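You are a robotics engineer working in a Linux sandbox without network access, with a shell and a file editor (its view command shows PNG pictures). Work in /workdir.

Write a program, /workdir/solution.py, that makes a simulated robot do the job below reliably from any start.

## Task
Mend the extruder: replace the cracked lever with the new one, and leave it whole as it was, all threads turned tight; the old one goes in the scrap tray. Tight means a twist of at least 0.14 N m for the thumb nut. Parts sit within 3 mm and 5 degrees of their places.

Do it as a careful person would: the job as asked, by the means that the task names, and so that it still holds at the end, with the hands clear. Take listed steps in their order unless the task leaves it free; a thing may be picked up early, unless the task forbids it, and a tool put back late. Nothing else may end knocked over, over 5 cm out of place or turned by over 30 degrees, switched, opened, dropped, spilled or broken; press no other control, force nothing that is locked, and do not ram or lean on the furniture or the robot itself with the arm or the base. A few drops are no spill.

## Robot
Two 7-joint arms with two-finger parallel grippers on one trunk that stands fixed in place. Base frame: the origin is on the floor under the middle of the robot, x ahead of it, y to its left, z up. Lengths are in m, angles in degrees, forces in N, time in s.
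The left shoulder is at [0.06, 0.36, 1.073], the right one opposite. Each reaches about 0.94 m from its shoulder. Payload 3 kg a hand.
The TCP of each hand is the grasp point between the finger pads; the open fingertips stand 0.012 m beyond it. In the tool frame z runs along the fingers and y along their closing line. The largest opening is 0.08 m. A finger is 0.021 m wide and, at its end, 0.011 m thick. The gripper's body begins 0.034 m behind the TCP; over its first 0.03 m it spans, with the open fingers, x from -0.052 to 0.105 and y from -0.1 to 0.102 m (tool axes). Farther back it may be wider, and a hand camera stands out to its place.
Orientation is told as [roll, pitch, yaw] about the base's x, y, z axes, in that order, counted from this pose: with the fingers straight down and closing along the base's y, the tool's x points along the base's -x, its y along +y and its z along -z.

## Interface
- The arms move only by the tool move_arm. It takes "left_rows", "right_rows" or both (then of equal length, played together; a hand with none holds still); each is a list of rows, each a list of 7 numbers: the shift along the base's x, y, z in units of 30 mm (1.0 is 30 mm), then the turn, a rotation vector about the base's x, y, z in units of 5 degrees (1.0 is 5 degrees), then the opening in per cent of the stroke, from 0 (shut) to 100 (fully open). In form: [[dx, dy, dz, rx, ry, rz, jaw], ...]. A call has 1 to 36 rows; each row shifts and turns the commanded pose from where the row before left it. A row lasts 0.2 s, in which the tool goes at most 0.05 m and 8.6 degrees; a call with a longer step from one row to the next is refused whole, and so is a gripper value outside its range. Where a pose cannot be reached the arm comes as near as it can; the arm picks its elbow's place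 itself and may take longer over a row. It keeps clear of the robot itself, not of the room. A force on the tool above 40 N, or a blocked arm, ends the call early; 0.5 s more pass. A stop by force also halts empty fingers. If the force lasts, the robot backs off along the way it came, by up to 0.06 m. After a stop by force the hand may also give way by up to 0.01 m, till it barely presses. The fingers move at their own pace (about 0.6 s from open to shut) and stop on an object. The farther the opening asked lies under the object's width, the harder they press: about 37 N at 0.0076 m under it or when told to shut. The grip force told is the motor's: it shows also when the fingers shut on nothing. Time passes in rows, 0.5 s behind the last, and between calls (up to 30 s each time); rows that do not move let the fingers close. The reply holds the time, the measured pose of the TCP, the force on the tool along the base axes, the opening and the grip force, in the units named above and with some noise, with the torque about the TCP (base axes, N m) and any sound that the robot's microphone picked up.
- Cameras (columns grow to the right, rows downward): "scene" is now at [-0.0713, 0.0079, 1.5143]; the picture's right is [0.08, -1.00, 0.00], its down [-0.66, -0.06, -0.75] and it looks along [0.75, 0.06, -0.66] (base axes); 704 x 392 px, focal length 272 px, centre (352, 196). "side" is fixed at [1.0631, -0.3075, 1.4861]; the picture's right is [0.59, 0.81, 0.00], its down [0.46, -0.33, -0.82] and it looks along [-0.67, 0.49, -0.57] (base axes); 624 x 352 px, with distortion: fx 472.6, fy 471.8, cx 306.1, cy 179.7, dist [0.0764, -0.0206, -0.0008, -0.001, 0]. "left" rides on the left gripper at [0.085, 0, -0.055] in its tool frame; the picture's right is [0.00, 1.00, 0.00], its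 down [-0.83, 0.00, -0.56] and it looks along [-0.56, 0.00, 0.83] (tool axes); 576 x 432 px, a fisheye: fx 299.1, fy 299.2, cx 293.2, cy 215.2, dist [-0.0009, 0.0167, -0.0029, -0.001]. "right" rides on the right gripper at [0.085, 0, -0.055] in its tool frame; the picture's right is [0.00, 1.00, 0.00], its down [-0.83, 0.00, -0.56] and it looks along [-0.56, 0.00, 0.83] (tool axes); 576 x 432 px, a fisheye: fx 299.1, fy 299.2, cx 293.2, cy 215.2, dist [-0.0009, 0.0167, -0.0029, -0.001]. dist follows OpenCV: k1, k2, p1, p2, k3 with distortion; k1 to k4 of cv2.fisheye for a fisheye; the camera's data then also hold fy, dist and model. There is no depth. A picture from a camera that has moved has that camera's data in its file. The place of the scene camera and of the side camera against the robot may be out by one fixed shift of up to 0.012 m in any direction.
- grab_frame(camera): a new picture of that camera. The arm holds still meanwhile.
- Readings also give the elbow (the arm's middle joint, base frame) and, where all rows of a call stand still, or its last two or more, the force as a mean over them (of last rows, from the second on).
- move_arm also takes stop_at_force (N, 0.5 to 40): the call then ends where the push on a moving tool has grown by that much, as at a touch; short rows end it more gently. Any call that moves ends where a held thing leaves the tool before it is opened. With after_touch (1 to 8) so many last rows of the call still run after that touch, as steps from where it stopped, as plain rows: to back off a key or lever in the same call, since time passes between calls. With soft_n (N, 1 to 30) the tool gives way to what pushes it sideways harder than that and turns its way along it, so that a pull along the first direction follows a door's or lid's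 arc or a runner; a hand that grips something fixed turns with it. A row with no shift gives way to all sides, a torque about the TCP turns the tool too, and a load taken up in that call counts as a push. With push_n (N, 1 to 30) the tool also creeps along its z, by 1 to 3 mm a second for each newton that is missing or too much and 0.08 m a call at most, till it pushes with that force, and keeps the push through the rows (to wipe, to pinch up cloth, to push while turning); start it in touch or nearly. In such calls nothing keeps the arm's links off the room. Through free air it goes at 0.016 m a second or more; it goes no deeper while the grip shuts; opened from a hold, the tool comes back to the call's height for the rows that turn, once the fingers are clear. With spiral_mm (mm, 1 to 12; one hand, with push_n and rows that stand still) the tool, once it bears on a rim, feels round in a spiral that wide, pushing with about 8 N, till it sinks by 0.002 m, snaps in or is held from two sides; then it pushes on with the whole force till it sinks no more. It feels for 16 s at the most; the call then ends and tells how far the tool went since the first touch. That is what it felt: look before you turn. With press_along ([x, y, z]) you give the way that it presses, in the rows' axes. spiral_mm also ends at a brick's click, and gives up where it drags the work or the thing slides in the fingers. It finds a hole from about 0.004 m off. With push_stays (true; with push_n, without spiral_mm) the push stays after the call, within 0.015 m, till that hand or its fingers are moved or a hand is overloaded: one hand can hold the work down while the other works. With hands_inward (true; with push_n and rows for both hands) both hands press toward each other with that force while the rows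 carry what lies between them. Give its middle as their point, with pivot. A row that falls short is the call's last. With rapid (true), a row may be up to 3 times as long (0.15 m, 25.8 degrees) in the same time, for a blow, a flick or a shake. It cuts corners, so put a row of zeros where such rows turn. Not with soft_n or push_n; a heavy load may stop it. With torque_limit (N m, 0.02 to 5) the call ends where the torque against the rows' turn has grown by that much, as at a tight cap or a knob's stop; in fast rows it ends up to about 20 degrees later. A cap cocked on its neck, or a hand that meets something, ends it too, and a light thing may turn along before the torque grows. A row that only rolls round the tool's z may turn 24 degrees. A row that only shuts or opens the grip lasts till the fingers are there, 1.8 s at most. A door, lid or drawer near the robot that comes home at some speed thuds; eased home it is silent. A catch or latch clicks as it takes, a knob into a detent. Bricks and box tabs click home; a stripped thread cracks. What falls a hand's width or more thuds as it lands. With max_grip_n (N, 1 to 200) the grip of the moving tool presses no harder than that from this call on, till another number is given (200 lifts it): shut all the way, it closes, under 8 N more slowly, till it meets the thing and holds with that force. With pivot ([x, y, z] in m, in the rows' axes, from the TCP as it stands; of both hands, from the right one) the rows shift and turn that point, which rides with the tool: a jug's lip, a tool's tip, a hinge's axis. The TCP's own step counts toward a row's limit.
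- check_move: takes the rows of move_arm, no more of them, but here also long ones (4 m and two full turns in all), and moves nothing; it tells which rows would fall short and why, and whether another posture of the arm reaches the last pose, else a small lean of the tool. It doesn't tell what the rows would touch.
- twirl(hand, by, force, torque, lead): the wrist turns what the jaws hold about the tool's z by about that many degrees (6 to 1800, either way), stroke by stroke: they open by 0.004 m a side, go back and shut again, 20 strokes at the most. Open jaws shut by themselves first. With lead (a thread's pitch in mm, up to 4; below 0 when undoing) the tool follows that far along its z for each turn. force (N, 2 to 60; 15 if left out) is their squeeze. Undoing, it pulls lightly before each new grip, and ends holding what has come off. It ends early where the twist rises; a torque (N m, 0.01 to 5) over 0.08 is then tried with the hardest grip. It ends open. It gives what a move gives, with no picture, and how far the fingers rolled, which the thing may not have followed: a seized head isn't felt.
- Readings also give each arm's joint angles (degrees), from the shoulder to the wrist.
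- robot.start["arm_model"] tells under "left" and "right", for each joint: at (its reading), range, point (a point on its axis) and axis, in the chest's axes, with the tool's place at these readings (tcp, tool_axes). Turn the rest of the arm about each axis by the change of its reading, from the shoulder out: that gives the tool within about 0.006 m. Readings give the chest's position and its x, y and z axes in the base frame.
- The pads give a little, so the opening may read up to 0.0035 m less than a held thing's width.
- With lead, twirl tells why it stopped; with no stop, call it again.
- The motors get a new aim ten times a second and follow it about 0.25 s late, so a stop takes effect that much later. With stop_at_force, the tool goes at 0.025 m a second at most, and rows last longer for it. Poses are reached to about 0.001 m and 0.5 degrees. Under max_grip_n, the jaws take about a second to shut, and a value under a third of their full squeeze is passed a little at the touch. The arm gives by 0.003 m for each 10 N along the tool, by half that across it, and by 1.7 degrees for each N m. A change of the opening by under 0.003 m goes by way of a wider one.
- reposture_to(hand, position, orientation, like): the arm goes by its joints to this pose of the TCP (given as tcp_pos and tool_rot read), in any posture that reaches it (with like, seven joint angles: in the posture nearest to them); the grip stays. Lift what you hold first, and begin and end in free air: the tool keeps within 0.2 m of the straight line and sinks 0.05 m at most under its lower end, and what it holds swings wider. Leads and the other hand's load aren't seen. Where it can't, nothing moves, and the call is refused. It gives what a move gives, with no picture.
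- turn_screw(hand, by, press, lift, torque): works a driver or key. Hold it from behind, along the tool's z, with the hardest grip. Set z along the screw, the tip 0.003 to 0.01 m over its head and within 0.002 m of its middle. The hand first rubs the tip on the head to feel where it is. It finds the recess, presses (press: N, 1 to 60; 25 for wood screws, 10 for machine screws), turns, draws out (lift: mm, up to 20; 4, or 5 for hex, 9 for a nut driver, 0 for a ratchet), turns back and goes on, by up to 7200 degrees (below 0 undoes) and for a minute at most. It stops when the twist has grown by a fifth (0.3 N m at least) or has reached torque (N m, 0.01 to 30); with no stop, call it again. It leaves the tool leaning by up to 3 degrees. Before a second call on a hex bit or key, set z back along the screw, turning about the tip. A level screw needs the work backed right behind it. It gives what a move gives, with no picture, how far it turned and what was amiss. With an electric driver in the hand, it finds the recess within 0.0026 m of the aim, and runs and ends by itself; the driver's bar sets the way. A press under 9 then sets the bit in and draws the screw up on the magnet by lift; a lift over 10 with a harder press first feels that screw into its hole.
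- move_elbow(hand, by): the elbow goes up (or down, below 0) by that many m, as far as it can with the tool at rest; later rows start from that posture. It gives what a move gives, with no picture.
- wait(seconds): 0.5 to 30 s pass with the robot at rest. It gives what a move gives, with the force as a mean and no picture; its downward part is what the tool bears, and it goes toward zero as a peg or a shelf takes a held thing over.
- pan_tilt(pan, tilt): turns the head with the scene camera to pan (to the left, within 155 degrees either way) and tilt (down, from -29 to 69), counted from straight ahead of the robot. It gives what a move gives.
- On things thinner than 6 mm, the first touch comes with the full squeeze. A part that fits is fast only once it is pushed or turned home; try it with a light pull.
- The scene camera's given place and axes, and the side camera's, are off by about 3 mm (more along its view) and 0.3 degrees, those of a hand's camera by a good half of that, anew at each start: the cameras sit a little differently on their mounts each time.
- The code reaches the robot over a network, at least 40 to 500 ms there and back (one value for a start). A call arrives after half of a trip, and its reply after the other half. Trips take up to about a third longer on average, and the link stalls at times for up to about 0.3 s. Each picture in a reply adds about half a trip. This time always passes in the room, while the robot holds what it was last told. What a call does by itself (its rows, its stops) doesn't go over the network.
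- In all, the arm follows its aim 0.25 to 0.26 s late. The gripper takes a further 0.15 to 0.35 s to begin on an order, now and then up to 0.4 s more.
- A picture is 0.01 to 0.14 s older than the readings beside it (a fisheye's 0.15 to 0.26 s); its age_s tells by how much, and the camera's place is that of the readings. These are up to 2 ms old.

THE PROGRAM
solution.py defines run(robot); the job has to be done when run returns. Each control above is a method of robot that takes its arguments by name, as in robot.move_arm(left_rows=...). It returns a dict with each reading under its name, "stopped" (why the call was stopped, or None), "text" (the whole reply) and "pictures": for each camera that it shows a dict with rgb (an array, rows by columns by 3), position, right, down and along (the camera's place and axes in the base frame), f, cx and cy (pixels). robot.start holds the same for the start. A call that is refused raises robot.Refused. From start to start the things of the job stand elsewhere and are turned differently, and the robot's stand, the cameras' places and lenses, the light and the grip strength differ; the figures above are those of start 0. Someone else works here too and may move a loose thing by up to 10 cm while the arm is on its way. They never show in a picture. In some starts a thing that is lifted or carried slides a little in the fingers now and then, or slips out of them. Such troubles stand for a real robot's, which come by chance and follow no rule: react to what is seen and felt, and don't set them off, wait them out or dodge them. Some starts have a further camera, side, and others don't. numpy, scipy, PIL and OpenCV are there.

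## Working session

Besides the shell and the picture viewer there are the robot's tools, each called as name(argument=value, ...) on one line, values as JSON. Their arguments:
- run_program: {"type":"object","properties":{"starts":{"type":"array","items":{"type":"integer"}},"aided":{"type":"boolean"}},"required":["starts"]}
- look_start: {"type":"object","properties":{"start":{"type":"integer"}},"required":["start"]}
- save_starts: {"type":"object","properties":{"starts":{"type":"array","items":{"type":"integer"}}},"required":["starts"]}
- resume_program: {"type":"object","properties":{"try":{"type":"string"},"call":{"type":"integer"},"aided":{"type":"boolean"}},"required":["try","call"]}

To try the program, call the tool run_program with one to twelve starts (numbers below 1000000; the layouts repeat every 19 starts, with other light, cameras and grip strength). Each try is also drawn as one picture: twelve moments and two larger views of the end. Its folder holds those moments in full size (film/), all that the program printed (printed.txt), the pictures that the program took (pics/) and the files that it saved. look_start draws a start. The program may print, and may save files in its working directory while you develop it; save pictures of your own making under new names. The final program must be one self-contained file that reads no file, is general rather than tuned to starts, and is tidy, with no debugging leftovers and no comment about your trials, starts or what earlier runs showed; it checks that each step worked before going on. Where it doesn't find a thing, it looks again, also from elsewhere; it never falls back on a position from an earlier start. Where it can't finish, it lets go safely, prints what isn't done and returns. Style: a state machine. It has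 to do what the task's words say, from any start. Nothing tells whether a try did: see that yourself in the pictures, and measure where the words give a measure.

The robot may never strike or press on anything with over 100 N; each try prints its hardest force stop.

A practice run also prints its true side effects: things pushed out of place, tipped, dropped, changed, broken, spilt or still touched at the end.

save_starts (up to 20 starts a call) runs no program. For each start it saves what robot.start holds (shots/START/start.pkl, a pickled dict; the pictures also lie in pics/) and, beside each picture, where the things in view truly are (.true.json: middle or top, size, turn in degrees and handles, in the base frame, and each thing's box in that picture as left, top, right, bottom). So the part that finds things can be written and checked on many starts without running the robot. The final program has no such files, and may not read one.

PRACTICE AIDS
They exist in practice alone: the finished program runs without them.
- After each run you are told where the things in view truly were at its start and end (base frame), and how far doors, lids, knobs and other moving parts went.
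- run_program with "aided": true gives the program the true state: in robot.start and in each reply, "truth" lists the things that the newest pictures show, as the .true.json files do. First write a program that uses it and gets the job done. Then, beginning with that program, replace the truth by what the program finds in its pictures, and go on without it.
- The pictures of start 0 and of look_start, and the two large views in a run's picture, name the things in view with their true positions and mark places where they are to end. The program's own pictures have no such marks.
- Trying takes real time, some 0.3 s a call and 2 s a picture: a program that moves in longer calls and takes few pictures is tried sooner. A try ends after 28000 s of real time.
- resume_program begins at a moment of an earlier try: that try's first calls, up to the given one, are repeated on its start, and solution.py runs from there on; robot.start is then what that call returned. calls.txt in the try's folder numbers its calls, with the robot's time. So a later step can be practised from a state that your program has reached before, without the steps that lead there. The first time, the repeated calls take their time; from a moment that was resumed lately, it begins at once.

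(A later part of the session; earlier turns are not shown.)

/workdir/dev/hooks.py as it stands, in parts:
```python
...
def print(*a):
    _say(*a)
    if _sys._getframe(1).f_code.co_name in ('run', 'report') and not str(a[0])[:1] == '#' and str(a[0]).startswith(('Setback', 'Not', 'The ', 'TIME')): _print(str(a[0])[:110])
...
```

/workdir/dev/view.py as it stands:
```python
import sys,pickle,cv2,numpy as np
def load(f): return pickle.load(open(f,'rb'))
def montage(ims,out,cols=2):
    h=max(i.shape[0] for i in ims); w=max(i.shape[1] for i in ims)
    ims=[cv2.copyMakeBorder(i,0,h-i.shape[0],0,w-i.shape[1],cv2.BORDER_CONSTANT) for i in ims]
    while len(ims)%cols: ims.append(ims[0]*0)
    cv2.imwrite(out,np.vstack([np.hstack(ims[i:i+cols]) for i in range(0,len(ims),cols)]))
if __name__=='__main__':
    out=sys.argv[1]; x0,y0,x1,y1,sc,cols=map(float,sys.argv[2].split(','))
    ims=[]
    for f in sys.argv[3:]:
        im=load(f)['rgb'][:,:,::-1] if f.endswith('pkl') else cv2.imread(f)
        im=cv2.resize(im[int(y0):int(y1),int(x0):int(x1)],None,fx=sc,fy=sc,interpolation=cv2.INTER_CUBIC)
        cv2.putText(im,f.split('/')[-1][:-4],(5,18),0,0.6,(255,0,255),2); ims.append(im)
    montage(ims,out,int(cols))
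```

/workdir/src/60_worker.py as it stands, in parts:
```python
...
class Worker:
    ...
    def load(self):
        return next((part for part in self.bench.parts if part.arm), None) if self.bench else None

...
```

```bash
cd /workdir && cat src/70_job* dev/hooks.py dev/build.sh dev/ed.py dev/lib.py dev/e9.py
```

```text
# ---------------------------------------------------------------------------
# The job, as a state machine
# ---------------------------------------------------------------------------

class State(enum.Enum):
    FIND_EXTRUDER = "find the extruder"
    SURVEY = "look over the bench"
    UNDO_NUTS = "undo the thumb nuts"
    LIFT_COVER = "lift off the cover"
    SCRAP_OLD_LEVER = "put the cracked lever in the scrap tray"
    FIT_NEW_LEVER = "fit the new lever"
    FIT_COVER = "refit the cover"
    FIT_NUTS = "tighten the thumb nuts"
    INSPECT = "inspect the work"
    RECOVER = "recover"
    WITHDRAW = "withdraw"
    DONE = "done"


MOST_SETBACKS, MOST_STEPS = 12, 60
NUT_LEAN, DIRECT_ENOUGH = 10, 4.5


class Job:
    """Each state does one checked step and names the next state, which may be itself."""

    def __init__(self, robot):
        self.robot, self.worker = robot, Worker(robot)
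        self.bench = self.resumed = self.part = None
        self.setbacks, self.steps = collections.Counter(), collections.Counter()
        self.inspected = False

    def run(self):
        state = State.FIND_EXTRUDER
        while state is not State.DONE:
            self.steps[state] += 1
            try:
                following = getattr(self, state.name.lower())()
            except (Setback, self.robot.Refused) as setback:
                print(f"Setback ({state.value}): {setback}")
                self.setbacks[state] += 1
                self.worker.failures[self.worker.arm, self.part] += 0.5
                following = State.WITHDRAW if state is State.WITHDRAW else State.RECOVER
                if state is not State.RECOVER:
                    self.resumed = state
            if self.setbacks[following] >= MOST_SETBACKS or self.steps[following] >= MOST_STEPS:
                following = State.DONE if following is State.WITHDRAW else State.WITHDRAW
            if following is not state:
                print(following.value.capitalize())
            state = following
        self.report()

    # -- States ---------------------------------------------------------------

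    def find_extruder(self):
        worker = self.worker
        for picture in self.first_pictures():
            place, quality = extruder_in(picture)
            if quality > 0.7:
                self.bench = worker.bench = Bench(place)
                top = raised(place, TRAVEL_HEIGHT) @ FINGERS_DOWN
                worker.use(min(worker.arms, key=lambda arm: arm.posture(top)[1] + worker.failures[arm, None] / 5))
                return State.SURVEY
        raise Setback("the extruder is nowhere to be seen")

    def survey(self):
        self.worker.survey()
        return State.UNDO_NUTS

    def undo_nuts(self):
        nuts = [nut for nut in self.bench.nuts if nut.arm] + [nut for nut in self.bench.nuts if nut.seat]
        if not nuts:
            return State.LIFT_COVER
        self.part = nut = nuts[0]
        if nut.seat:
            self.worker.unscrew(nut)
        else:
            self.set_aside(nut, self.over_studs(NUT_SEATS[:1]), NUT_LEAN)
        return State.UNDO_NUTS

    def lift_cover(self):
        self.part = cover = self.bench.cover
        if not (cover.arm or cover.seat or cover.lost):
            return State.SCRAP_OLD_LEVER
        self.set_aside(cover, [(0, self.bench.seat_place(COVER_SEAT))])
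        return State.LIFT_COVER

    def scrap_old_lever(self):
        bench, worker = self.bench, self.worker
        self.part = lever = bench.old_lever
        if bench.in_tray(lever):
            return State.INSPECT if bench.new_lever.seat else State.FIT_NEW_LEVER
        if self.is_known(bench.tray) and self.is_known(lever):
            place = self.bring_towards(lever, bench.places_in_tray())
            picture = place is not None and worker.hover(lever, place, 0.035)
            planned = bench.tray.place
            if picture and worker.sight(bench.tray, picture) and apart(planned, bench.tray.place) < 4 * MM \
                    and angle_between(planned, bench.tray.place) < 5:
                worker.put(lever, bench.tray.place @ inverse(planned) @ place)
        return State.SCRAP_OLD_LEVER

    def fit_new_lever(self):
        return State.FIT_COVER if self.fit(self.bench.new_lever, LEVER_SEAT) else State.FIT_NEW_LEVER

    def fit_cover(self):
        return State.FIT_NUTS if self.fit(self.bench.cover, COVER_SEAT) else State.FIT_COVER

    def fit_nuts(self):
        bench, worker = self.bench, self.worker
        nuts = sorted((nut for nut in bench.nuts if not nut.tight), key=lambda nut: (not nut.arm, not nut.seat, nut.lost))
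        if not nuts:
            return State.INSPECT
        self.part = nut = nuts[0]
        if nut.seat:
            worker.tighten(nut)
        elif self.is_known(nut):
            seat = next(seat for seat in NUT_SEATS if not bench.in_seat(seat))
            place = self.bring_towards(nut, self.over_studs([seat]), NUT_LEAN)
            if place is not None and worker.hover(nut, place, 0):
                worker.start_thread(nut, seat)
        return State.FIT_NUTS

    def inspect(self):
        bench, worker = self.bench, self.worker
        self.part = None
        for part in (bench.tray, bench.old_lever):
            if not part.lost:
                picture = worker.view_by_any_arm(bench.tray.centre, (0.03, 0, 0.13))
                part.lost = not (picture and worker.sight(part, picture))
        if not bench.in_tray(bench.old_lever):
            return State.SCRAP_OLD_LEVER
        top = apply(bench.extruder, (0, 0, 0.07))
        pictures = [worker.view_by_any_arm(top, (0.02, 0, 0.06), wrist) for wrist in (-120, 10)]
        for part in (bench.cover, *bench.nuts):
            worker.confirm_seated(part, pictures)
        self.inspected = True
        return State.WITHDRAW

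    def recover(self):
        """Notes what has left the fingers and gets the hand into free air."""
        worker = self.worker
        part = worker.load
        if part and not worker.holds(part.width):
            part.lies_at(part.place)
            part.lost = True
        if worker.arm and worker.bench:
            if not worker.load and worker.arm.opening == 0:
                worker.arm.set_fingers(worker.arm.gap + RELEASE)
            worker.rise()
        if part and part.lost:
            worker.hunt(part)
        return self.resumed

    def withdraw(self):
        worker = self.worker
        if worker.load and worker.holds(worker.load.width) and self.steps[State.WITHDRAW] < 6:
            self.set_aside(worker.load, None)
            return State.WITHDRAW
        worker.rise()
        if worker.arm:
            worker.arm.park()
        return State.DONE

    # -- Steps that several states share --------------------------------------

    def first_pictures(self):
        """The pictures that there are at the start, then new ones from places in front of the robot."""
        if not self.setbacks[State.FIND_EXTRUDER]:
            yield from (Picture(self.robot.start["pictures"][arm.side], arm) for arm in self.worker.arms)
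        self.bench = self.worker.bench = None
        for arm in self.worker.arms:
            self.worker.use(arm)
            for x, y, yaw in ((0.42, -0.25, 0), (0.55, -0.3, 0), (0.45, -0.1, 30), (0.45, -0.1, -40)):
                arm.go(flat(*arm.shoulder + (x, y * arm.sense, 0.14), yaw * arm.sense) @ FINGERS_DOWN)
                yield arm.look()

    def is_known(self, part):
        """True if the part's place is known; else it is looked for."""
        if part.lost:
            self.worker.hunt(part)
            return False
        return True

    def over_studs(self, seats):
        return [(0, self.bench.seat_place(seat) @ flat(0, 0, 0.02, yaw)) for seat in seats for yaw in range(0, 360, 36)]

    def planner(self, part):
        return Planner(self.bench, part, self.worker.arm_costs(part))

    def carry_out(self, part, move):
        """Takes the part or, if it is in the hand, sets it down as planned."""
        if move is None:
            raise Setback(f"there is no way to move the {part.name}")
        if not part.arm:
            self.worker.take(part, move)
        elif self.worker.hover(part, move.place, 0.025):
            self.worker.put(part, move.place)

    def set_aside(self, part, goals, most_lean=50):
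        """One step of moving a part to a free place, if possible one from which it can go on to a goal."""
        if self.is_known(part):
            planner = self.planner(part)
            move = planner.stopover(goals, most_lean)[1] if goals else None
            self.carry_out(part, move or planner.direct(self.bench.free_places(part, planner.arms))[1])

    def bring_towards(self, part, goals, most_lean=50):
        """One step towards a goal. Gives the goal once the part is in the hand and can go right there."""
        planner = self.planner(part)
        cost, move = planner.direct(goals, most_lean=most_lean)
        if part.arm and move:
            return move.place
        if cost > DIRECT_ENOUGH:
            detour, stopover = planner.stopover(goals, most_lean)
            move = stopover if detour < cost else move
        if move:
            self.carry_out(part, move)
        else:
            self.set_aside(part, None)
        return None

    def fit(self, part, seat):
        """One step of fitting a part. True once it sits."""
        self.part = part
        if not part.seat and self.is_known(part):
            place = self.bring_towards(part, [(0, self.bench.seat_place(seat))])
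            if place is not None and self.worker.hover(part, place, part.entry + 0.012):
                self.worker.insert(part, seat)
        return bool(part.seat)

    def report(self):
        bench = self.bench
        undone = [state.value for state, done in (
            (State.SCRAP_OLD_LEVER, bench and bench.in_tray(bench.old_lever)),
            (State.FIT_NEW_LEVER, bench and bench.new_lever.seat),
            (State.FIT_COVER, bench and bench.new_lever.seat and bench.cover.seat),
            (State.FIT_NUTS, bench and all(nut.tight for nut in bench.nuts)),
            (State.INSPECT, self.inspected)) if not done]
        print("Not done: " + "; ".join(undone) if undone else "The extruder is mended.")


def run(robot):
    Job(robot).run()


# ===== practice-only logging =====
import pickle as _pickle, sys as _sys, time as _time
np.set_printoptions(precision=2, suppress=True, linewidth=200)
_trace = open('trace.txt', 'w') if __name__ != '__main__' else None
_print = print
def _say(*a):
    _print(*a, file=_trace); _trace.flush()
def print(*a):
    _say(*a)
    if _sys._getframe(1).f_code.co_name in ('run', 'report') and not str(a[0])[:1] == '#' and str(a[0]).startswith(('Setback', 'Not', 'The ', 'TIME')): _print(str(a[0])[:110])
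_NAMES = ('thumb nut', 'extruder cover', 'new lever', 'cracked lever', 'scrap tray')
def _six(T): return np.r_[T[:3, 3] * 1000, Rotation.from_matrix(T[:3, :3]).as_rotvec(degrees=True)]
def _stack(skip=2, n=3):
    f, out = _sys._getframe(skip), []
    while f and len(out) < n:
        if f.f_code.co_name not in ('play', '<listcomp>', '<genexpr>', 'call', '<lambda>', 'fitted'): out.append(f.f_code.co_name)
        f = f.f_back
    return '<'.join(out)
class _Cap(BaseException): pass
class _Proxy:
    def __init__(s, robot, record=True):
        s.robot, s.start, s.Refused, s.n, s.truth = robot, robot.start, robot.Refused, 0, {}
        s.side = 'left'; s.file = open('log.pkl', 'wb') if record else None
        s.save(('start', None, robot.start))
    def save(s, entry):
        if s.file:
            name, k, r = entry
            if isinstance(r, dict) and r.get('pictures'):
                r = dict(r); r['pictures'] = {c: {**p, 'rgb': cv2.imencode('.png', np.ascontiguousarray(p['rgb']))[1]} for c, p in r['pictures'].items()}
            _pickle.dump((name, k, r), s.file); s.file.flush()
    def __getattr__(s, name):
        def call(**k):
            s.n += 1
            try: r = getattr(s.robot, name)(**k)
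            except s.Refused as e:
                s.save((name, k, 'REFUSED ' + str(e))); print(f'#{s.n} REFUSED', name, _stack(), e); raise
            s.save((name, k, r))
            if r.get('time_s', 0) > 2200: raise _Cap()
            side = k.get('hand') or k.get('camera') or ('left' if 'left_rows' in k else 'right' if 'right_rows' in k else getattr(s, 'side', 'left'))
            s.side = side
            o = f'#{s.n} {r.get("time_s", "")} {side[0].upper()} {_stack()}'
            if name == 'move_arm':
                rows = np.array(k[side + '_rows']); o += f' n{len(rows)} d{rows[:, :3].sum(0) * 30} r{rows[:, 5].sum() * 5:.0f}'
            if side + '_tcp_pos' in r and (name != 'wait' or 'twist' in o):
                g = lambda q: r.get(side + '_' + q)
                o += f' | {np.array(g("tcp_pos")) * 1000} {g("tool_rot")} F{g("mean force") or g("wrist_force")} T{g("torque")[2]} g{g("finger_gap") * 1000:.1f}/{g("gripper_force"):.0f} j3 {g("joint angles")[2]:.0f} j7 {g("joint angles")[6]:.0f}'
            if r.get('stopped'): o += ' STOP ' + r['stopped'][:110]
            o += ''.join(' !' + l[:200] for l in r.get('text', '').split('\n') if 'reach' in l or 'sound' in l or 'heard' in l)
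            for t in r.get('truth') or []:
                if t['name'] in _NAMES and 'centre' in t:
                    v = (tuple(t['centre']), t['yaw'], t['tilt']); key = (t['name'], v)
                    if key not in s.truth and (name == 'grab_frame' or r.get('stopped')): o += f'\n      TRUE {t["name"]} {v}'; s.truth[key] = 1
            if name != 'wait' or 'twist' in o: print(o)
            return r
        return call
_fit, _calibrate, _direct, _stop = fit, calibrate, Planner.direct, Planner.stopover
def fit(pictures, shape, guess, scene, spread, axes=None, reaches=(8, 4, 2, 2)):
    place, q = _fit(pictures, shape, guess, scene, spread, axes, reaches); who = _stack()
    if not who.startswith(('extruder_in', 'candidates')):
        A = flat(*apply(guess, middle_of(shape))) if axes is None else axes
        print(f'   fit {who} {shape[0].colour} q {q:.2f} at {apply(place, middle_of(shape)) * 1000} yaw {yaw_of(place):.1f} lean {lean_of(place):.1f} moved {_six(inverse(A) @ place @ inverse(guess) @ A)}')
    return place, q
def calibrate(arm, pictures, shape, guess, spread):
    place, q = _calibrate(arm, pictures, shape, guess, spread)
    print(f'   calibrated {arm.side} q {q:.2f} mount {_six(arm.mount)} extruder {_six(place)} from {_six(guess)}'); return place, q
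def _told(f):
    def g(self, *a, **k):
        t = _time.process_time(); c, m = f(self, *a, **k)
        if _sys._getframe(1).f_code.co_name != 'stopover':
            if m: T = inverse(m.grip.held); l, y = lean_and_yaw(T)
            print(f'   plan {f.__name__} {self.part.name} {_time.process_time() - t:.1f}s cost {c:.1f}', m and f'{m.arm.side} grip {T[:3, 3] * 1000} lean {l} yaw {y:.0f} -> uv {apply(inverse(self.bench.extruder) @ m.place, self.part.middle) * 1000} {wrap(yaw_of(m.place) - yaw_of(self.bench.extruder)):.0f}')
        return c, m
    return g
Planner.direct, Planner.stopover = _told(_direct), _told(_stop)
_run = run
def run(robot):
    try: _run(_Proxy(robot))
    except _Cap: print('TIME CAP')
    for _ in range(1): print('.')
#!/bin/bash
cd /workdir; cat src/*.py > solution.py
[ "$1" = dev ] && cat dev/hooks.py >> solution.py
[ -n "$2" ] && cat $2 >> solution.py
python3 -c "import ast;ast.parse(open('solution.py').read())" && wc -l solution.py
def sub(f,a,b,n=1):
    import glob
    f=f if '/' in f else glob.glob(f'/workdir/src/{f}*')[0]
    s=open(f).read(); assert s.count(a)>=1,(f,a); assert n==0 or s.count(a)==1,('many',f,a); open(f,'w').write(s.replace(a,b))
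def between(f,a,b,new):
    import glob
    f=f if '/' in f else glob.glob(f'/workdir/src/{f}*')[0]
    s=open(f).read(); i=s.index(a); j=s.index(b,i) if b else len(s); open(f,'w').write(s[:i]+new+s[j:])
import glob,pickle,sys,os
sys.path.insert(0,'/workdir/dev')
for f in sorted(glob.glob('/workdir/src/*.py')):
    exec(compile(open(f).read(),f,'exec'))
from view import load,montage
np.set_printoptions(precision=3,suppress=True,linewidth=170)
class FakeArm:
    def __init__(s): s.mount=np.eye(4)
CAM_IN_TOOL=np.eye(4); CAM_IN_TOOL[:3]=np.c_[[0,1,0],[-0.8268,0,-0.5625],[-0.5625,0,0.8268],[0.085,0,-0.055]]
CAM_IN_TOOL[:3,:3]=Rotation.from_matrix(CAM_IN_TOOL[:3,:3]).as_matrix()
def pic(f,arm):
    d=load(f); T=np.eye(4); T[:3,:3]=d['R']; T[:3,3]=d['tcp']; arm.tool=T; arm.gap=d.get('gap',0.08)
    p=Picture(d,arm); p.name=os.path.basename(f)[:-4]; return p
def draw(p,items,scene,reach=3,sc=3,crop=True):
    im=cv2.resize(p.rgb[:,:,::-1].astype(np.uint8),None,fx=sc,fy=sc,interpolation=cv2.INTER_CUBIC); allp=[]
    def px(r): return (p.pixels(r)+0.5)*sc-0.5
    for shape,place in items:
        for piece,h,pts,rays,ac in visible_edges(p,shape,place,scene):
            for q in px(rays): cv2.circle(im,tuple(np.round(q*4).astype(int)),4,(255,0,0),-1,cv2.LINE_AA,2); allp.append(q)
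        ed=measure_edges(p,shape,place,scene,reach); pts,pl=ed[:2]; v=inverse(p.camera)@place
        r=unit(apply(v,pts)); m=misses(v,ed)
        for q,e in zip(px(r-(m*PIXEL)[:,None]*pl),m): cv2.circle(im,tuple(np.round(q*4).astype(int)),4,(255,0,255) if abs(e)<1 else (0,0,255),-1,cv2.LINE_AA,2)
    if crop and allp:
        a=np.maximum(np.min(allp,0)-15*sc,0).astype(int); b=(np.max(allp,0)+15*sc).astype(int); im=im[a[1]:b[1],a[0]:b[0]].copy()
    cv2.putText(im,getattr(p,'name',''),(5,18),0,0.6,(255,0,255),2)
    return im
def rect(p,place,z,x0,x1,y0,y1,res=0.125):
    u,v=np.meshgrid(np.arange(x0,x1,res),np.arange(y1,y0,-res))
    return p.sample(p.rgb,apply(inverse(p.camera)@place,np.stack([u,v,u*0+z],-1)*MM))
def gridded(im,x0,x1,y0,y1,res=0.125,step=5,tag=''):
    im=np.ascontiguousarray(np.clip(im,0,255).astype(np.uint8)[:,:,::-1])
    for x in range(int(math.ceil(x0/step))*step,int(x1),step):
        for y in range(int(math.ceil(y0/step))*step,int(y1),step):
            cv2.drawMarker(im,(int(round((x-x0)/res)),int(round((y1-y)/res))),(255,0,255),cv2.MARKER_CROSS,5 if x%10 or y%10 else 9,1)
            if x==int(math.ceil(x0/step))*step and y%10==0: cv2.putText(im,str(y),(0,int((y1-y)/res)-3),0,0.45,(255,255,0),1)
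        if x%10==0: cv2.putText(im,str(x),(int((x-x0)/res)-8,12),0,0.45,(255,255,0),1)
    cv2.putText(im,tag,(30,32),0,0.6,(255,0,255),2)
    return im
def run8():
    arm=FakeArm(); arm.mount=pose(np.array([0.68,1.58,-0.36])*MM,[0.07,-0.063,0.065]); E=flat(0.6664,0.0834,0.9,-135)@flat(0.00022,-0.00034,0.0002,-0.1)
    return arm,E,lambda *ns:[pic(glob.glob(f'runs/008_start0/g_{n:02d}*.pkl')[0],arm) for n in ns]

def stats(P,items,scene):
    S=collections.defaultdict(list)
    for p in P:
        for k,(s,pl) in enumerate(items):
            for j,piece in enumerate(s):
                ed=measure_edges(p,[piece],pl,scene,3); a=ed.points; v=inverse(p.camera)@pl; m=misses(v,ed)
                for q,e,d in zip(a,m,np.linalg.norm(apply(v,a),axis=1)):
                    h=[i for i,(x,y,r) in enumerate(piece.holes) if abs(np.hypot(q[0]-x,q[1]-y)-r)<1e-5]
                    S[(k,j,'hole%d'%h[0] if h else 'top' if q[2]>piece.z1-1e-6 else 'bot' if q[2]<piece.z0+1e-6 else 'vert')].append((e,e*PIXEL*d*1000))
    for k in sorted(S): print('  ',k,len(S[k]),'px %.2f +- %.2f  mm %.2f'%(np.median(S[k],0)[0],np.std(S[k],0)[0],np.median(S[k],0)[1]))
def six(T): return np.r_[T[:3,3]*1000,Rotation.from_matrix(T[:3,:3]).as_rotvec(degrees=True)].round(2)

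import re
class Log:
    """log.pkl of a run: .entries[n] = (name, kwargs, reply); .pic(n) Picture with calibrated mount; .truth(n)"""
    def __init__(s, folder):
        folder=sorted(glob.glob(f'/workdir/runs/{folder}*'))[0]; s.folder=folder
        s.entries=[]; f=open(folder+'/log.pkl','rb')
        try:
            while True: s.entries.append(pickle.load(f))
        except Exception: pass
        s.mount={}; s.E=None
        for l in open(folder+('/trace.txt' if os.path.exists(folder+'/trace.txt') else '/printed.txt')):
            m=re.match(r'\s+calibrated (\w+) q \S+ mount \[(.*?)\] extruder \[(.*?)\]',l)
            if m:
                a,b=(np.array(m.group(k).split(),float) for k in (2,3)); s.mount[m.group(1)]=pose(a[:3]*MM,a[3:]); s.E=pose(b[:3]*MM,b[3:])
        s.frames=[n for n,e in enumerate(s.entries) if e[0]=='grab_frame' and isinstance(e[2],dict)]
    def reply(s,n):
        while not (isinstance(s.entries[n][2],dict) and 'left_tcp_pos' in s.entries[n][2]): n-=1
        return s.entries[n][2]
    def pic(s,n):
        side=s.entries[n][1]['camera']; d=dict(s.entries[n][2]['pictures'][side]); d['rgb']=cv2.imdecode(d['rgb'],1)
        a=Arm.__new__(Arm); a.side=side; a.reply=s.reply(n); a.mount=s.mount.get(side,np.eye(4))
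        p=Picture(d,a); p.name=f'{os.path.basename(s.folder)} #{n}'; return p
    def truth(s,n): return s.entries[n][2].get('truth') or []
def run(robot):
    robot=_Proxy(robot,False); arm=Arm(robot,'left'); arm.opening=0
    E=flat(0.5954,0.0128,0.9,-135)
    import re
    b=Bench(E); w=Worker(robot); w.arms=[arm]; w.arm=arm; w.bench=b
    arm.mount=MOUNT; b.put_extruder(EXT)
    for p in b.parts: p.lost=True; p.seat=None
    lv=b.new_lever; lv.lost=False; lv.arm=arm; lv.width=0.0109
    lv.held=inverse(arm.tool)@flat(0.59209,-0.00887,0.98674,-135.3)@flat(*-lv.middle)
    seat=b.seat_place(LEVER_SEAT)
    def state(tag):
        w.check_hold(lv); h=(inverse(seat)@lv.place)[:3,3]*1000
        _print(tag,h.round(1),'lean %.1f'%lean_of(lv.place),'pitch %.1f'%arm.reading('tool_rot')[1], arm.reading('mean force'))
    state('start')
    for push,off in ((2,(1.5,0)),(2,(0,1.5)),(3,(-1.5,0)),(3,(0,-1.5)),(4,(1,1)),(4,(-1,-1))):
        arm.go(raised(seat@flat(off[0]*MM,off[1]*MM,0),0.016)@inverse(lv.held),step=0.004)
        arm.shift(-0.006*UP,step=1.2*MM,stop_at_force=1.5)
        state(f'touch {off}')
        t=arm.reply['time_s']
        arm.play([np.eye(4)]*2,push_n=push,spiral_mm=3)
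        _print('  push',push,'%.1fs'%(arm.reply['time_s']-t),str(arm.reply['stopped'])[:200], [l[:200] for l in arm.reply['text'].split('\n') if 'spiral' in l or 'felt' in l or 'touch' in l][:1])
        state('  after')
        arm.shift((0.018-w.height_over(lv,seat))*UP,step=0.003)

MOUNT=np.array([[0.9999982789126005, 0.001395088966454515, -0.001223069340821944, -0.00204], [-0.0013974345191935878, 0.9999971822905407, -0.0019190069681143168, 0.00111], [0.0012203887091201463, 0.0019207128246518242, 0.9999974107534698, -0.005200000000000001], [0.0, 0.0, 0.0, 1.0]]); EXT=np.array([[-0.7082166291064759, 0.705995188550928, 0.0, 0.59541], [-0.705995188550928, -0.7082166291064759, 0.0, 0.01265], [0.0, 0.0, 1.0, 0.90066], [0.0, 0.0, 0.0, 1.0]])
```

```bash
cd /workdir && ls runs | tail -30; ls shots | head -40; python3 - <<'E'
import json,glob
f=sorted(glob.glob('shots/3/**/*scene*.true.json',recursive=True)); print(f)
d=json.load(open(f[0]))
for t in (d if isinstance(d,list) else d.get('things',d)): print(t)
E
```

```text
012_start15
012_start3
012_start7
013_start0
013_start1
013_start10
013_start11
013_start12
013_start13
013_start17
013_start2
013_start4
013_start6
013_start8
013_start9
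014_start5
015_start21
015_start23
015_start24
015_start27
015_start28
015_start29
015_start30
015_start32
015_start33
015_start35
015_start36
015_start37
016_start33
017_start33
0
1
10
11
12
13
14
15
16
17
18
2
3
4
5
6
7
8
9
['shots/3/pics/000_scene.true.json']
{'name': 'new lever', 'centre': [0.469, -0.04, 0.906], 'size': [0.091, 0.019, 0.012], 'yaw': -137.0, 'tilt': 0, 'foot_top_z': [0.9, 0.912], 'box': [345, 213, 366, 230]}
{'name': 'extruder cover', 'centre': [0.595, 0.013, 0.975], 'size': [0.08, 0.056, 0.017], 'yaw': -135.0, 'tilt': 0, 'foot_top_z': [0.967, 0.984], 'box': [326, 175, 352, 193]}
{'name': 'thumb nut', 'centre': [0.605, 0.045, 0.979], 'size': [0.021, 0.02, 0.012], 'yaw': -135.0, 'tilt': 0, 'foot_top_z': [0.973, 0.985]}
{'name': 'thumb nut', 'centre': [0.563, 0.003, 0.979], 'size': [0.021, 0.02, 0.012], 'yaw': -135.0, 'tilt': 0, 'foot_top_z': [0.973, 0.985], 'box': [339, 185, 345, 191]}
{'name': 'cracked lever', 'centre': [0.592, -0.009, 0.96], 'size': [0.091, 0.019, 0.012], 'yaw': -135.0, 'tilt': 0, 'foot_top_z': [0.954, 0.966], 'box': [347, 187, 355, 193]}
{'name': 'scrap tray', 'top': [0.55, -0.119, 0.904], 'size': [0.114, 0.069], 'yaw': 80.0}
{'name': 'scrap tray', 'centre': [0.55, -0.119, 0.911], 'size': [0.12, 0.075, 0.022], 'yaw': 80.0, 'tilt': 0, 'foot_top_z': [0.9, 0.922], 'box': [358, 193, 392, 213]}
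{'name': 'cleaning cloth', 'centre': [0.725, -0.261, 0.901], 'corners': [[0.864, -0.263, 0.902], [0.728, -0.118, 0.901], [0.585, -0.253, 0.901], [0.72, -0.398, 0.901]], 'top_z': 0.902, 'box': [370, 157, 436, 198]}
{'name': 'glass cleaner bottle', 'centre': [0.82, -0.424, 1.012], 'size': [0.099, 0.052, 0.225], 'yaw': 65.0, 'tilt': 0, 'foot_top_z': [0.9, 1.125], 'box': [424, 112, 462, 164]}
{'name': 'printed cube', 'centre': [0.76, -0.103, 0.91], 'size': [0.02, 0.02, 0.02], 'yaw': 13.0, 'tilt': 0, 'foot_top_z': [0.9, 0.92], 'box': [363, 166, 369, 173]}
{'name': 'printed cube', 'centre': [0.803, -0.145, 0.91], 'size': [0.02, 0.02, 0.02], 'yaw': 50.0, 'tilt': 0, 'foot_top_z': [0.9, 0.92], 'box': [372, 160, 378, 167]}
```

```bash
cd /workdir && grep -n -B14 -A6 -i "left the\|leaves\|slipped" runs/015_start36/printed.txt | cut -c1-260 | head -80
```

```text
75-#62 115.3 R roll<stroke<unscrew n14 d[0. 0. 0.] r251 | [640.3   9.6 989.8] [0.1, -0.2, -135.3] F[-1.11, 0.25, -3.62] T-0.01 g19.1/39 j3 52 j7 -173
76-#63 116.2 R shift<unscrew<undo_nuts n1 d[ 0.   0.  -0.9] r0 | [640.3   9.6 989.8] [0.1, -0.2, -135.3] F[-0.2, -0.9, -0.3] T-0.02 g19.1/39 j3 52 j7 -173
77-#64 117.6 R shift<set_fingers<regrip n1 d[0. 0. 0.] r0 | [640.3   9.6 989.8] [0.1, -0.2, -135.3] F[0.01, 0.09, -0.11] T-0.02 g25.0/0 j3 52 j7 -173
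78-#65 120.6 R roll<regrip<unscrew n11 d[0. 0. 0.] r-252 | [640.4   9.9 990.2] [0.0, -0.2, -27.7] F[0.2, -0.6, -0.4] T0.05 g25.0/0 j3 12 j7 64
79-#66 121.6 R shift<regrip<unscrew n1 d[ 0.77  0.1  -0.59] r0 | [641.7   9.7 989.5] [0.0, -0.2, -27.2] F[0.2, -0.3, 0.6] T0.0 g25.0/0 j3 12 j7 64
80-#67 122.9 R shift<set_fingers<regrip n1 d[0. 0. 0.] r0 | [641.3   9.8 989.4] [-0.2, -0.2, -27.2] F[-1.11, -1.66, 0.45] T-0.03 g19.0/39 j3 12 j7 64
81-#68 123.9 R shift<unscrew<undo_nuts n1 d[0.  0.  1.5] r0 | [641.3   9.8 989.4] [-0.2, -0.2, -27.2] F[-0.2, -2.6, -1.2] T-0.03 g19.0/39 j3 12 j7 64
82-#69 127.5 R roll<stroke<unscrew n14 d[0. 0. 0.] r253 | [641.4  10.  990.7] [0.0, -0.1, -134.4] F[-0.74, 0.23, 0.14] T0.02 g19.0/39 j3 53 j7 -174
83-#70 129.1 R shift<pull<unscrew n4 d[0. 0. 3.] r0 | [641.4   9.6 994.3] [0.0, -0.1, -134.5] F[-0.07, 0.16, -0.1] T0.0 g19.0/39 j3 53 j7 -174
84-#71 130.5 R shift<unscrew<undo_nuts n3 d[ 0.  0. 12.] r0 | [ 641.   10. 1006.] [0.0, -0.1, -134.5] F[-0.2, -0.4, 1.1] T0.0 g19.0/39 j3 53 j7 -175
85-   plan stopover thumb nut 1.5s cost 2.0 right grip [ 0.    0.   13.79] lean [ 0. -0.  0.] yaw 0 -> uv [ -3.   112.05   6.  ] -105
86-#72 133.0 R go<rise<travel n1 d[ 0.   0.  18.9] r0 | [ 641.1    9.7 1024.9] [0.0, -0.1, -134.4] F[0.3, 0.3, 0.1] T-0.01 g19.0/39 j3 54 j7 -175
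87-#73 134.8 R raise_elbow<travel<hover | [ 641.5   10.3 1024.6] [0.0, -0.1, -134.4] F[-0.6, 0.2, 0.1] T-0.02 g19.0/39 j3 24 j7 -186 !right hand out of reach, approached as far as the arm can: row 1
88-#74 138.3 R go<travel<hover n13 d[  70.82 -110.14    0.3 ] r-106 | [ 711.7 -100.  1025.3] [0.0, -0.3, 119.9] F[-0.4, -0.4, 0.3] T-0.05 g19.0/39 j3 5 j7 -97
89:#75 140.5 R go<travel<hover n6 d[  0.62   0.16 -86.61] r0 | [ 712.6 -100.8  944.2] [0.1, 0.2, 119.9] F[0.2, 0.0, 0.2] T0.01 g0.0/30 j3 5 j7 -96 STOP stopped in row 6 (right hand): the held thing left the tool; the commanded pose is now the measured one !hea
90-      TRUE thumb nut ((0.711, -0.1, 0.906), -132.0, 0)
91:Setback (undo the thumb nuts): stopped in row 6 (right hand): the held thing left the tool; the commanded pose is now the measured one
92-Recover
93-#76 141.9 R shift<set_fingers<recover n1 d[0. 0. 0.] r0 | [ 712.5 -100.8  944.7] [0.0, 0.2, 119.9] F[0.16, 0.15, -0.07] T-0.01 g6.0/0 j3 5 j7 -96
94-#77 143.3 R go<rise<recover n3 d[ 0.   0.  80.2] r0 | [ 712.3 -101.1 1024.8] [0.0, 0.2, 119.9] F[0.5, -1.1, 0.9] T0.01 g6.0/0 j3 6 j7 -96
95-#78 145.3 R go<travel<view n6 d[ 0.3   0.27 75.1 ] r0 | [ 712.6 -100.4 1100.4] [0.0, 0.2, 119.9] F[0.2, -0.8, 0.5] T-0.02 g79.6/0 j3 6 j7 -96
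96-#80  R look<view<view_by_any_arm
97-#81 148.7 R go<travel<view n3 d[-21.02  35.51 -69.2 ] r0 | [ 691.8  -65.7 1030.3] [-0.1, -0.2, 119.8] F[-0.3, -1.4, 1.2] T-0.02 g79.6/0 j3 7 j7 -93
--
214-Fit the new lever
215-   plan direct new lever 1.1s cost 4.8 right grip [80.49  0.   15.31] lean [ 0. 15. -0.] yaw 0 -> uv [18.08 12.85 60.  ] 0
216-   plan stopover new lever 6.2s cost 6.5 right grip [64.06  0.   16.06] lean [ 0. 22. -0.] yaw 0 -> uv [-160.96  -46.77    6.  ] -15
217-#173 318.9 R go<rise<travel n3 d[ 0.   0.  80.6] r0 | [ 580.  -194.9 1025.1] [0.0, 0.3, 55.7] F[-0.1, 0.4, 0.8] T0.02 g27.8/0 j3 9 j7 -38
218-#174 321.3 R go<travel<take n8 d[-51.93 216.05  -0.2 ] r47 | [ 529.1   21.5 1024.8] [0.4, 15.2, 103.7] F[0.5, -1.1, -0.6] T-0.02 g27.8/0 j3 21 j7 -51
219-#175 323.3 R go<travel<take n6 d[ -1.03  -0.35 -81.35] r-0 | [527.3  21.1 943.7] [-0.4, 14.9, 103.5] F[0.0, 0.5, 0.3] T0.02 g27.8/0 j3 20 j7 -47
220-#177  R look<take<carry_out
221-   fit recognise<sight<take orange q 0.73 at [529.58 -21.21 906.18] yaw 88.5 lean 0.1 moved [-0.24  0.03  0.06  0.01 -0.05 -0.04]
222-#178 327.2 R go<take<carry_out n6 d[  0.45   0.18 -28.49] r-0 | [527.8  20.3 914.7] [0.1, 14.8, 103.7] F[-0.2, 0.7, 0.4] T0.03 g27.8/0 j3 19 j7 -46
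223-#179 328.4 R shift<align<take n2 d[0.05 0.88 0.  ] r0 | [527.8  21.4 915. ] [0.1, 14.8, 103.7] F[0.2, -0.1, -0.5] T0.01 g27.8/0 j3 19 j7 -46
224-#180 329.8 R shift<set_fingers<take n1 d[0. 0. 0.] r0 | [527.8  21.3 914.8] [0.1, 14.8, 103.7] F[-0.05, 0.11, 0.11] T-0.04 g10.0/39 j3 19 j7 -46
225-#181 331.4 R shift<take<carry_out n4 d[ 0.  0. 20.] r0 | [528.   21.5 934.7] [0.1, 14.8, 103.7] F[-0.3, -0.7, 0.4] T-0.05 g10.0/40 j3 20 j7 -47
226-   plan direct new lever 0.0s cost 1.9 right grip [80.72  0.   14.8 ] lean [ 0. 15. -0.] yaw 0 -> uv [18.08 12.85 60.  ] 0
227-#182 332.8 R go<rise<travel n3 d[ 0.   0.  90.2] r0 | [ 528.8   21.5 1026.7] [0.1, 14.8, 103.7] F[-0.3, -0.4, 0.4] T-0.03 g11.2/0 j3 21 j7 -51
228:#183 333.9 R go<travel<hover n18 d[ 69.9  -97.45  -1.8 ] r121 | [ 529.1   20.1 1026.8] [0.5, 14.9, 106.0] F[0.1, -0.7, -0.3] T0.0 g0.0/30 j3 21 j7 -53 STOP stopped in row 2 (right hand): the held thing left the tool; the commanded pose is now the measured 
229-      TRUE new lever ((0.402, 0.166, 0.012), 127.0, 171)
230:Setback (fit the new lever): stopped in row 2 (right hand): the held thing left the tool; the commanded pose is now the measured one
231-Recover
232-#184 335.3 R shift<set_fingers<recover n1 d[0. 0. 0.] r0 | [ 529.9   20.7 1026.2] [0.5, 14.9, 106.0] F[0.01, -0.06, -0.08] T-0.01 g5.9/0 j3 21 j7 -53
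233-#185 336.9 R go<travel<view n4 d[ 12.85 -41.03  73.7 ] r-16 | [ 542.1  -21.1 1099.8] [0.3, -0.2, 89.9] F[0.4, 1.1, -0.9] T-0.01 g80.1/0 j3 20 j7 -53
234-#187  R look<view<view_by_any_arm
235-      TRUE new lever ((0.41, 0.173, 0.006), 118.0, 180)
236-#188 342.2 R go<travel<view n13 d[0.75 0.57 0.4 ] r100 | [ 543.8  -20.2 1100.2] [-0.3, -0.3, -169.8] F[0.1, 0.2, 0.2] T0.0 g80.1/0 j3 25 j7 -153
```

```bash
cd /workdir && python3 - <<'E'
import json,glob,numpy as np,math
for s in range(19):
    T={}
    for f in glob.glob(f'shots/{s}/pics/*.true.json'):
        d=json.load(open(f))
        for t in (d if isinstance(d,list) else d.get('things',d)):
            if 'centre' in t: T[(t['name'],tuple(t['centre']))]=t
    c=[t for t in T.values() if t['name']=='extruder cover'][0]; a=math.radians(c['yaw']); R=np.array([[math.cos(a),math.sin(a)],[-math.sin(a),math.cos(a)]])
    o=f'{s} E{c["centre"][:2]} '
    for t in T.values():
        if t['name'] in('extruder cover','thumb nut','cracked lever'): continue
        uv=R@(np.array(t['centre'][:2])-c['centre'][:2])*1000
        h=t.get('foot_top_z',[0,t.get('top_z',0)])[1]-0.9
        o+=f"| {t['name'][:9]} {uv[0]:.0f},{uv[1]:.0f} h{h*1000:.0f} "+(f"y{(t['yaw']-c['yaw']+180)%360-180:.0f} " if t['name'] in('new lever','scrap tray') else '')
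    print(o)
E
```

```text
0 E[0.666, 0.083] | new lever 169,-29 h12 y-33 | scrap tra 136,67 h22 y3 | cleaning  102,286 h2 | printed c -35,198 h20 
1 E[0.631, 0.048] | new lever 93,-23 h12 y43 | drive gea 0,-4 h66 | glass cle 179,479 h-900 | scrap tra 79,133 h22 y7 | cleaning  103,285 h2 | glass cle 150,468 h225 
2 E[0.631, -0.093] | new lever -159,-35 h12 y69 | scrap tra 94,83 h22 y-34 | cleaning  103,285 h2 | printed c -35,198 h20 
3 E[0.595, 0.013] | new lever 127,-52 h12 y-2 | scrap tra 125,62 h22 y-145 | cleaning  102,286 h2 | glass cle 150,468 h225 | printed c -35,199 h20 | printed c -35,259 h20 
4 E[0.631, -0.023] | new lever 97,-37 h12 y-116 | drive gea 0,-4 h66 | scrap tra 83,124 h22 y-1 | glass cle 178,478 h-900 | cleaning  103,285 h2 | printed c -35,197 h20 | glass cle 150,468 h225 | printed c -35,257 h20 | printed k -45,338 h26 | sanding b -100,228 h30 
5 E[0.737, 0.013] | new lever -93,41 h12 y-62 | scrap tra 83,128 h22 y-7 
6 E[0.595, -0.058] | new lever 156,-25 h12 y91 | scrap tra 71,81 h22 y-3 | cleaning  102,286 h2 | glass cle 179,479 h-900 | printed c -35,198 h20 | printed c -35,259 h20 | glass cle 150,468 h225 | sanding b -100,228 h30 | printed k -45,338 h26 
7 E[0.631, 0.119] | new lever -6,107 h12 y92 | drive gea -0,-4 h66 | scrap tra 131,12 h22 y126 | cleaning  103,285 h2 | glass cle 179,479 h-900 | printed c -35,197 h20 | printed c -35,258 h20 | glass cle 150,468 h225 | sanding b -100,228 h30 | printed k -45,338 h26 | printed b 30,438 h35 
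8 E[0.666, 0.084] | new lever 160,-1 h12 y133 
9 E[0.631, 0.048] | new lever -13,-86 h12 y27 | drive gea 0,-4 h66 | glass cle 179,479 h-900 | cleaning  103,285 h2 | glass cle 150,468 h225 | scrap tra 81,92 h22 y-8 | printed c -35,198 h20 | printed c -35,257 h20 | wing nut 121,613 h226 | printed b 30,438 h35 | printed k -45,338 h26 
10 E[0.701, 0.048] | new lever -141,-16 h12 y135 | scrap tra 51,105 h22 y-173 
11 E[0.595, 0.013] | new lever -87,-8 h12 y91 | glass cle 179,479 h-900 | cleaning  102,286 h2 | glass cle 150,468 h225 | scrap tra 123,14 h22 y-142 | printed c -35,199 h20 | printed c -35,259 h20 | printed b 30,438 h35 | printed k -45,338 h26 | wing nut 122,614 h226 
12 E[0.56, -0.023] | new lever -129,-4 h12 y-170 | drive gea 0,-4 h66 | glass cle 178,478 h-900 | cleaning  102,286 h2 | glass cle 150,468 h225 | scrap tra 130,117 h22 y-4 | printed c -35,257 h20 | printed c -35,198 h20 | printed k -45,338 h26 | printed b 30,438 h35 | wing nut 121,613 h226 
13 E[0.701, 0.048] | new lever -59,-80 h12 y169 | scrap tra 112,108 h22 y-118 | cleaning  102,286 h2 
14 E[0.595, 0.013] | new lever -132,-25 h12 y166 | scrap tra 93,120 h22 y18 | cleaning  102,286 h2 | printed c -35,198 h20 | printed c -35,259 h20 
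15 E[0.631, 0.119] | new lever 146,-30 h12 y55 | scrap tra 81,111 h22 y133 | cleaning  103,285 h2 | glass cle 179,479 h-900 | glass cle 150,468 h225 | printed c -35,197 h20 
16 E[0.701, 0.048] | new lever 180,-9 h12 y-130 | scrap tra 139,105 h22 y7 | cleaning  102,286 h2 
17 E[0.631, -0.023] | new lever 71,-74 h12 y-136 | scrap tra 124,78 h22 y11 
18 E[0.56, 0.048] | new lever 111,-50 h12 y117 | glass cle 179,479 h-900 | cleaning  102,286 h2 | glass cle 150,468 h225 | scrap tra 85,106 h22 y4 | printed c -35,198 h20 | printed c -35,258 h20 | printed k -45,338 h26 | printed b 30,438 h35 | wing nut 122,614 h226 | sanding b -100,228 h30 
```

View /workdir/start0/pics/000_side.png

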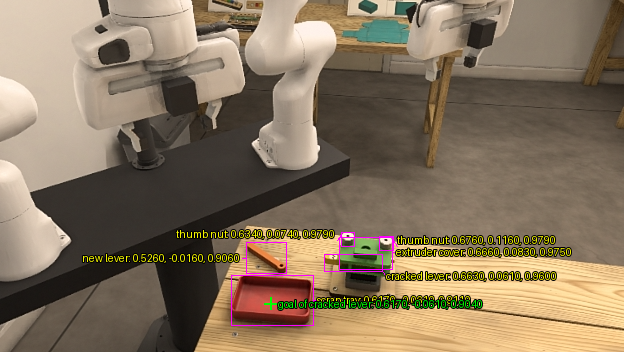

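```bash
cd /workdir && cat dev/t13.py; for d in runs/013* runs/015*; do echo "$(basename $d) $(grep -c 'go<lower_onto<insert\|go<lower_onto<start' $d/printed.txt): $(grep -E '^(Fit the new|Refit|Tighten)|go<lower_onto' $d/printed.txt | sed -E 's/^#.*lower_onto<(.).*/\1/; s/^Fit the new.*/ L:/; s/^Refit.*/ C:/; s/^Tighten.*/ N:/' | tr -d '\n')  t=$(grep -E '^#[0-9]+ [0-9]' $d/printed.txt | tail -1 | cut -d' ' -f2)"; done; grep -h -A8 'go<lower_onto<start' runs/015_start21/printed.txt | cut -c1-200
```

```text
import sys; sys.path.insert(0,'dev')
from lib import *
import re
for f in sorted(sum((glob.glob('runs/'+a+'*/') for a in sys.argv[1:]),[])):
    f=f+('trace.txt' if os.path.exists(f+'trace.txt') else 'printed.txt')
    E=None; last=None; out=[]
    for l in open(f):
        m=re.match(r'\s+calibrated (\w+) q \S+ mount \[(.*?)\] extruder \[(.*?)\]',l)
        if m: b=np.array(m.group(3).split(),float); E=pose(b[:3]*MM,b[3:])
        m=re.match(r'\s+fit (\S+) (\w+) q (\S+) at \[(.*?)\] yaw (\S+) lean (\S+)',l)
        if m and m.group(2) in('orange','yellow'):
            who=m.group(1)
            if who==last and who.startswith('check'): continue
            last=who
            c=np.array(m.group(4).split(),float)*MM; P=flat(*c,float(m.group(5)))@flat(*-middle_of(NEW_LEVER))
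            h=(inverse(E)@P)[:3,3]*1000
            if abs(h[0]+21)<5 and abs(h[1]-15)<5 and h[2]>50: out.append(f'{m.group(2)[0]}{who.split("<")[1][:3]}({h[0]+20:.1f},{h[1]-15:.1f},{h[2]-54:.0f})')
        elif l.startswith('#'): last=None
    print(f[5:16],' '.join(out))
013_start0 4:  L:i C:i N:ss N: N: N:  t=799.2
013_start1 8:  L:iiiii C:i N:s N:s N:  t=787.3
013_start10 10:  L:iiiiiiii C:i N:s N:  t=798.6
013_start11 3:  L:i C:i N:s N: N: N: N:  t=800.0
013_start12 12:  L:iiiiiiii L:ii C:i N:s N: N: N:  t=799.2
013_start13 0:  L: L: L: L: L: L: L: L: L: L: L:  t=797.3
013_start17 15:  L:iiiiiiii L:iiiii C:i N:s N:  t=799.1
013_start2 8:  L:iiiii C:ii N:s N:  t=798.9
013_start4 8:  L:iiiii C:i N:s N: N:s  t=799.5
013_start6 3:  L:i C:i N:s N: N: N: N:  t=800.0
013_start8 6:  L:ii C:ii N:s N:s N:  t=799.7
013_start9 5:  L:ii C:i N:s N: N:s  t=779.2
015_start21 16:  L:iiiiiiii L:iiiii C:i N:ss  t=919.4
015_start23 0:   t=885.0
015_start24 0:   t=709.2
015_start27 0:   t=669.6
015_start28 4:  L:i C:i N:ss  t=603.3
015_start29 5:  L:i C:ii N:s N:s  t=892.4
015_start30 4:  L:i C:i N:ss  t=572.9
015_start32 7:  L:i C:i N:sssss N: N: N: N: N: N: N: N: N: N: N:  t=1297.9
015_start33 19:  L:iiiiiiii L:iiiiiiii C:i N:ss  t=734.3
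015_start35 8:  L:iiiii C:i N:ss  t=623.4
015_start36 0:  L: L: L: L: L: L: L: L: L: L: L: L:  t=951.0
015_start37 16:  L:iiiiiiii L:iiiii C:i N:ss  t=703.4
#401 695.9 R go<lower_onto<start_thread n3 d[  0.39  -0.76 -10.12] r0 | [641.2 -61.4 995.4] [0.1, 0.1, -138.1] F[0.4, -0.8, 0.4] T0.02 g19.0/45 j3 41 j7 -182
#402 697.3 R shift<align<lower_onto n2 d[-0.06  1.02  0.  ] r0 | [641.  -60.4 995.2] [0.1, 0.0, -138.1] F[0.6, -0.3, 0.0] T-0.01 g19.0/44 j3 41 j7 -182
#403 699.4 R shift<lower_onto<start_thread n9 d[ 0.    0.   -9.72] r0 | [641.1 -60.6 992.1] [0.1, 0.0, -138.1] F[-1.0, -0.2, -0.4] T-0.02 g19.0/44 j3 41 j7 -182 STOP stopped in row 5 (right hand): the
      TRUE thumb nut ((0.641, -0.06, 0.984), -30.0, 0)
#404 701.0 R shift<lower_onto<start_thread n6 d[ 0.    0.   -6.62] r0 | [640.6 -60.6 989.9] [0.0, 0.0, -138.1] F[-0.7, -0.6, 0.4] T0.03 g19.0/44 j3 41 j7 -182 STOP stopped in row 3 (right hand): the f
      TRUE thumb nut ((0.641, -0.061, 0.982), -30.0, 0)
#405 702.1 R shift<start_thread<fit_nuts n1 d[ 0.   0.  -0.8] r0 | [640.6 -60.6 989.9] [0.0, 0.0, -138.1] F[-1.2, -2.2, 2.9] T-0.01 g19.0/44 j3 41 j7 -182
#406 710.1 R roll<stroke<start_thread n35 d[-0.03  0.35  0.  ] r-284 | [640.7 -60.8 989.2] [0.0, 0.0, -62.7] F[-1.4, -2.6, -0.1] T0.02 g19.0/44 j3 -1 j7 90
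#407 711.9 R shift<pull<start_thread n4 d[0.  0.  2.5] r0 | [640.7 -60.8 989.2] [-0.1, 0.0, -62.7] F[-0.83, -2.78, -3.84] T0.02 g19.0/44 j3 -1 j7 90
--
#456 808.0 R go<lower_onto<start_thread n3 d[ -0.53  -0.12 -11.13] r-0 | [ 598.8 -102.3  996.2] [-0.1, 0.1, -142.0] F[-0.3, -0.2, -0.4] T-0.04 g18.9/44 j3 34 j7 -186
#457 809.4 R shift<align<lower_onto n2 d[ 0.34 -0.07  0.  ] r0 | [ 600.  -102.2  996.1] [-0.1, 0.1, -142.0] F[0.0, -0.4, -0.4] T0.0 g18.9/44 j3 34 j7 -186
#458 810.7 R shift<align<lower_onto n2 d[-0.86 -0.17  0.  ] r0 | [ 598.7 -102.2  996.3] [-0.1, 0.1, -142.0] F[0.2, 0.7, -0.2] T-0.01 g18.9/44 j3 34 j7 -186
#459 812.1 R shift<align<lower_onto n2 d[ 0.44 -0.17  0.  ] r0 | [ 598.7 -102.2  996.2] [-0.1, 0.1, -142.0] F[0.2, 0.2, -0.5] T-0.02 g18.9/44 j3 34 j7 -186
#460 813.4 R shift<align<lower_onto n2 d[ 0.44 -0.17  0.  ] r0 | [ 599.8 -102.7  996.3] [-0.1, 0.1, -142.0] F[0.6, 0.0, -0.3] T0.03 g18.9/44 j3 34 j7 -186
#461 815.7 R shift<lower_onto<start_thread n9 d[  0.     0.   -10.73] r0 | [ 599.  -102.6  990. ] [-0.1, 0.1, -141.9] F[-0.2, -0.7, 0.0] T0.03 g18.9/44 j3 34 j7 -186 STOP stopped in row 7 (right hand)
      TRUE thumb nut ((0.598, -0.103, 0.982), -33.0, 0)
#462 816.9 R shift<start_thread<fit_nuts n1 d[ 0.   0.  -0.8] r0 | [ 599.  -102.6  990. ] [-0.1, 0.1, -141.9] F[0.4, 0.7, -0.9] T0.02 g18.9/44 j3 34 j7 -186
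#463 825.0 R roll<stroke<start_thread n36 d[-0.69  0.45  0.  ] r-289 | [ 597.9 -102.   989.4] [-0.2, -0.3, -70.0] F[-4.8, -0.9, 0.4] T0.05 g18.9/44 j3 3 j7 96
```

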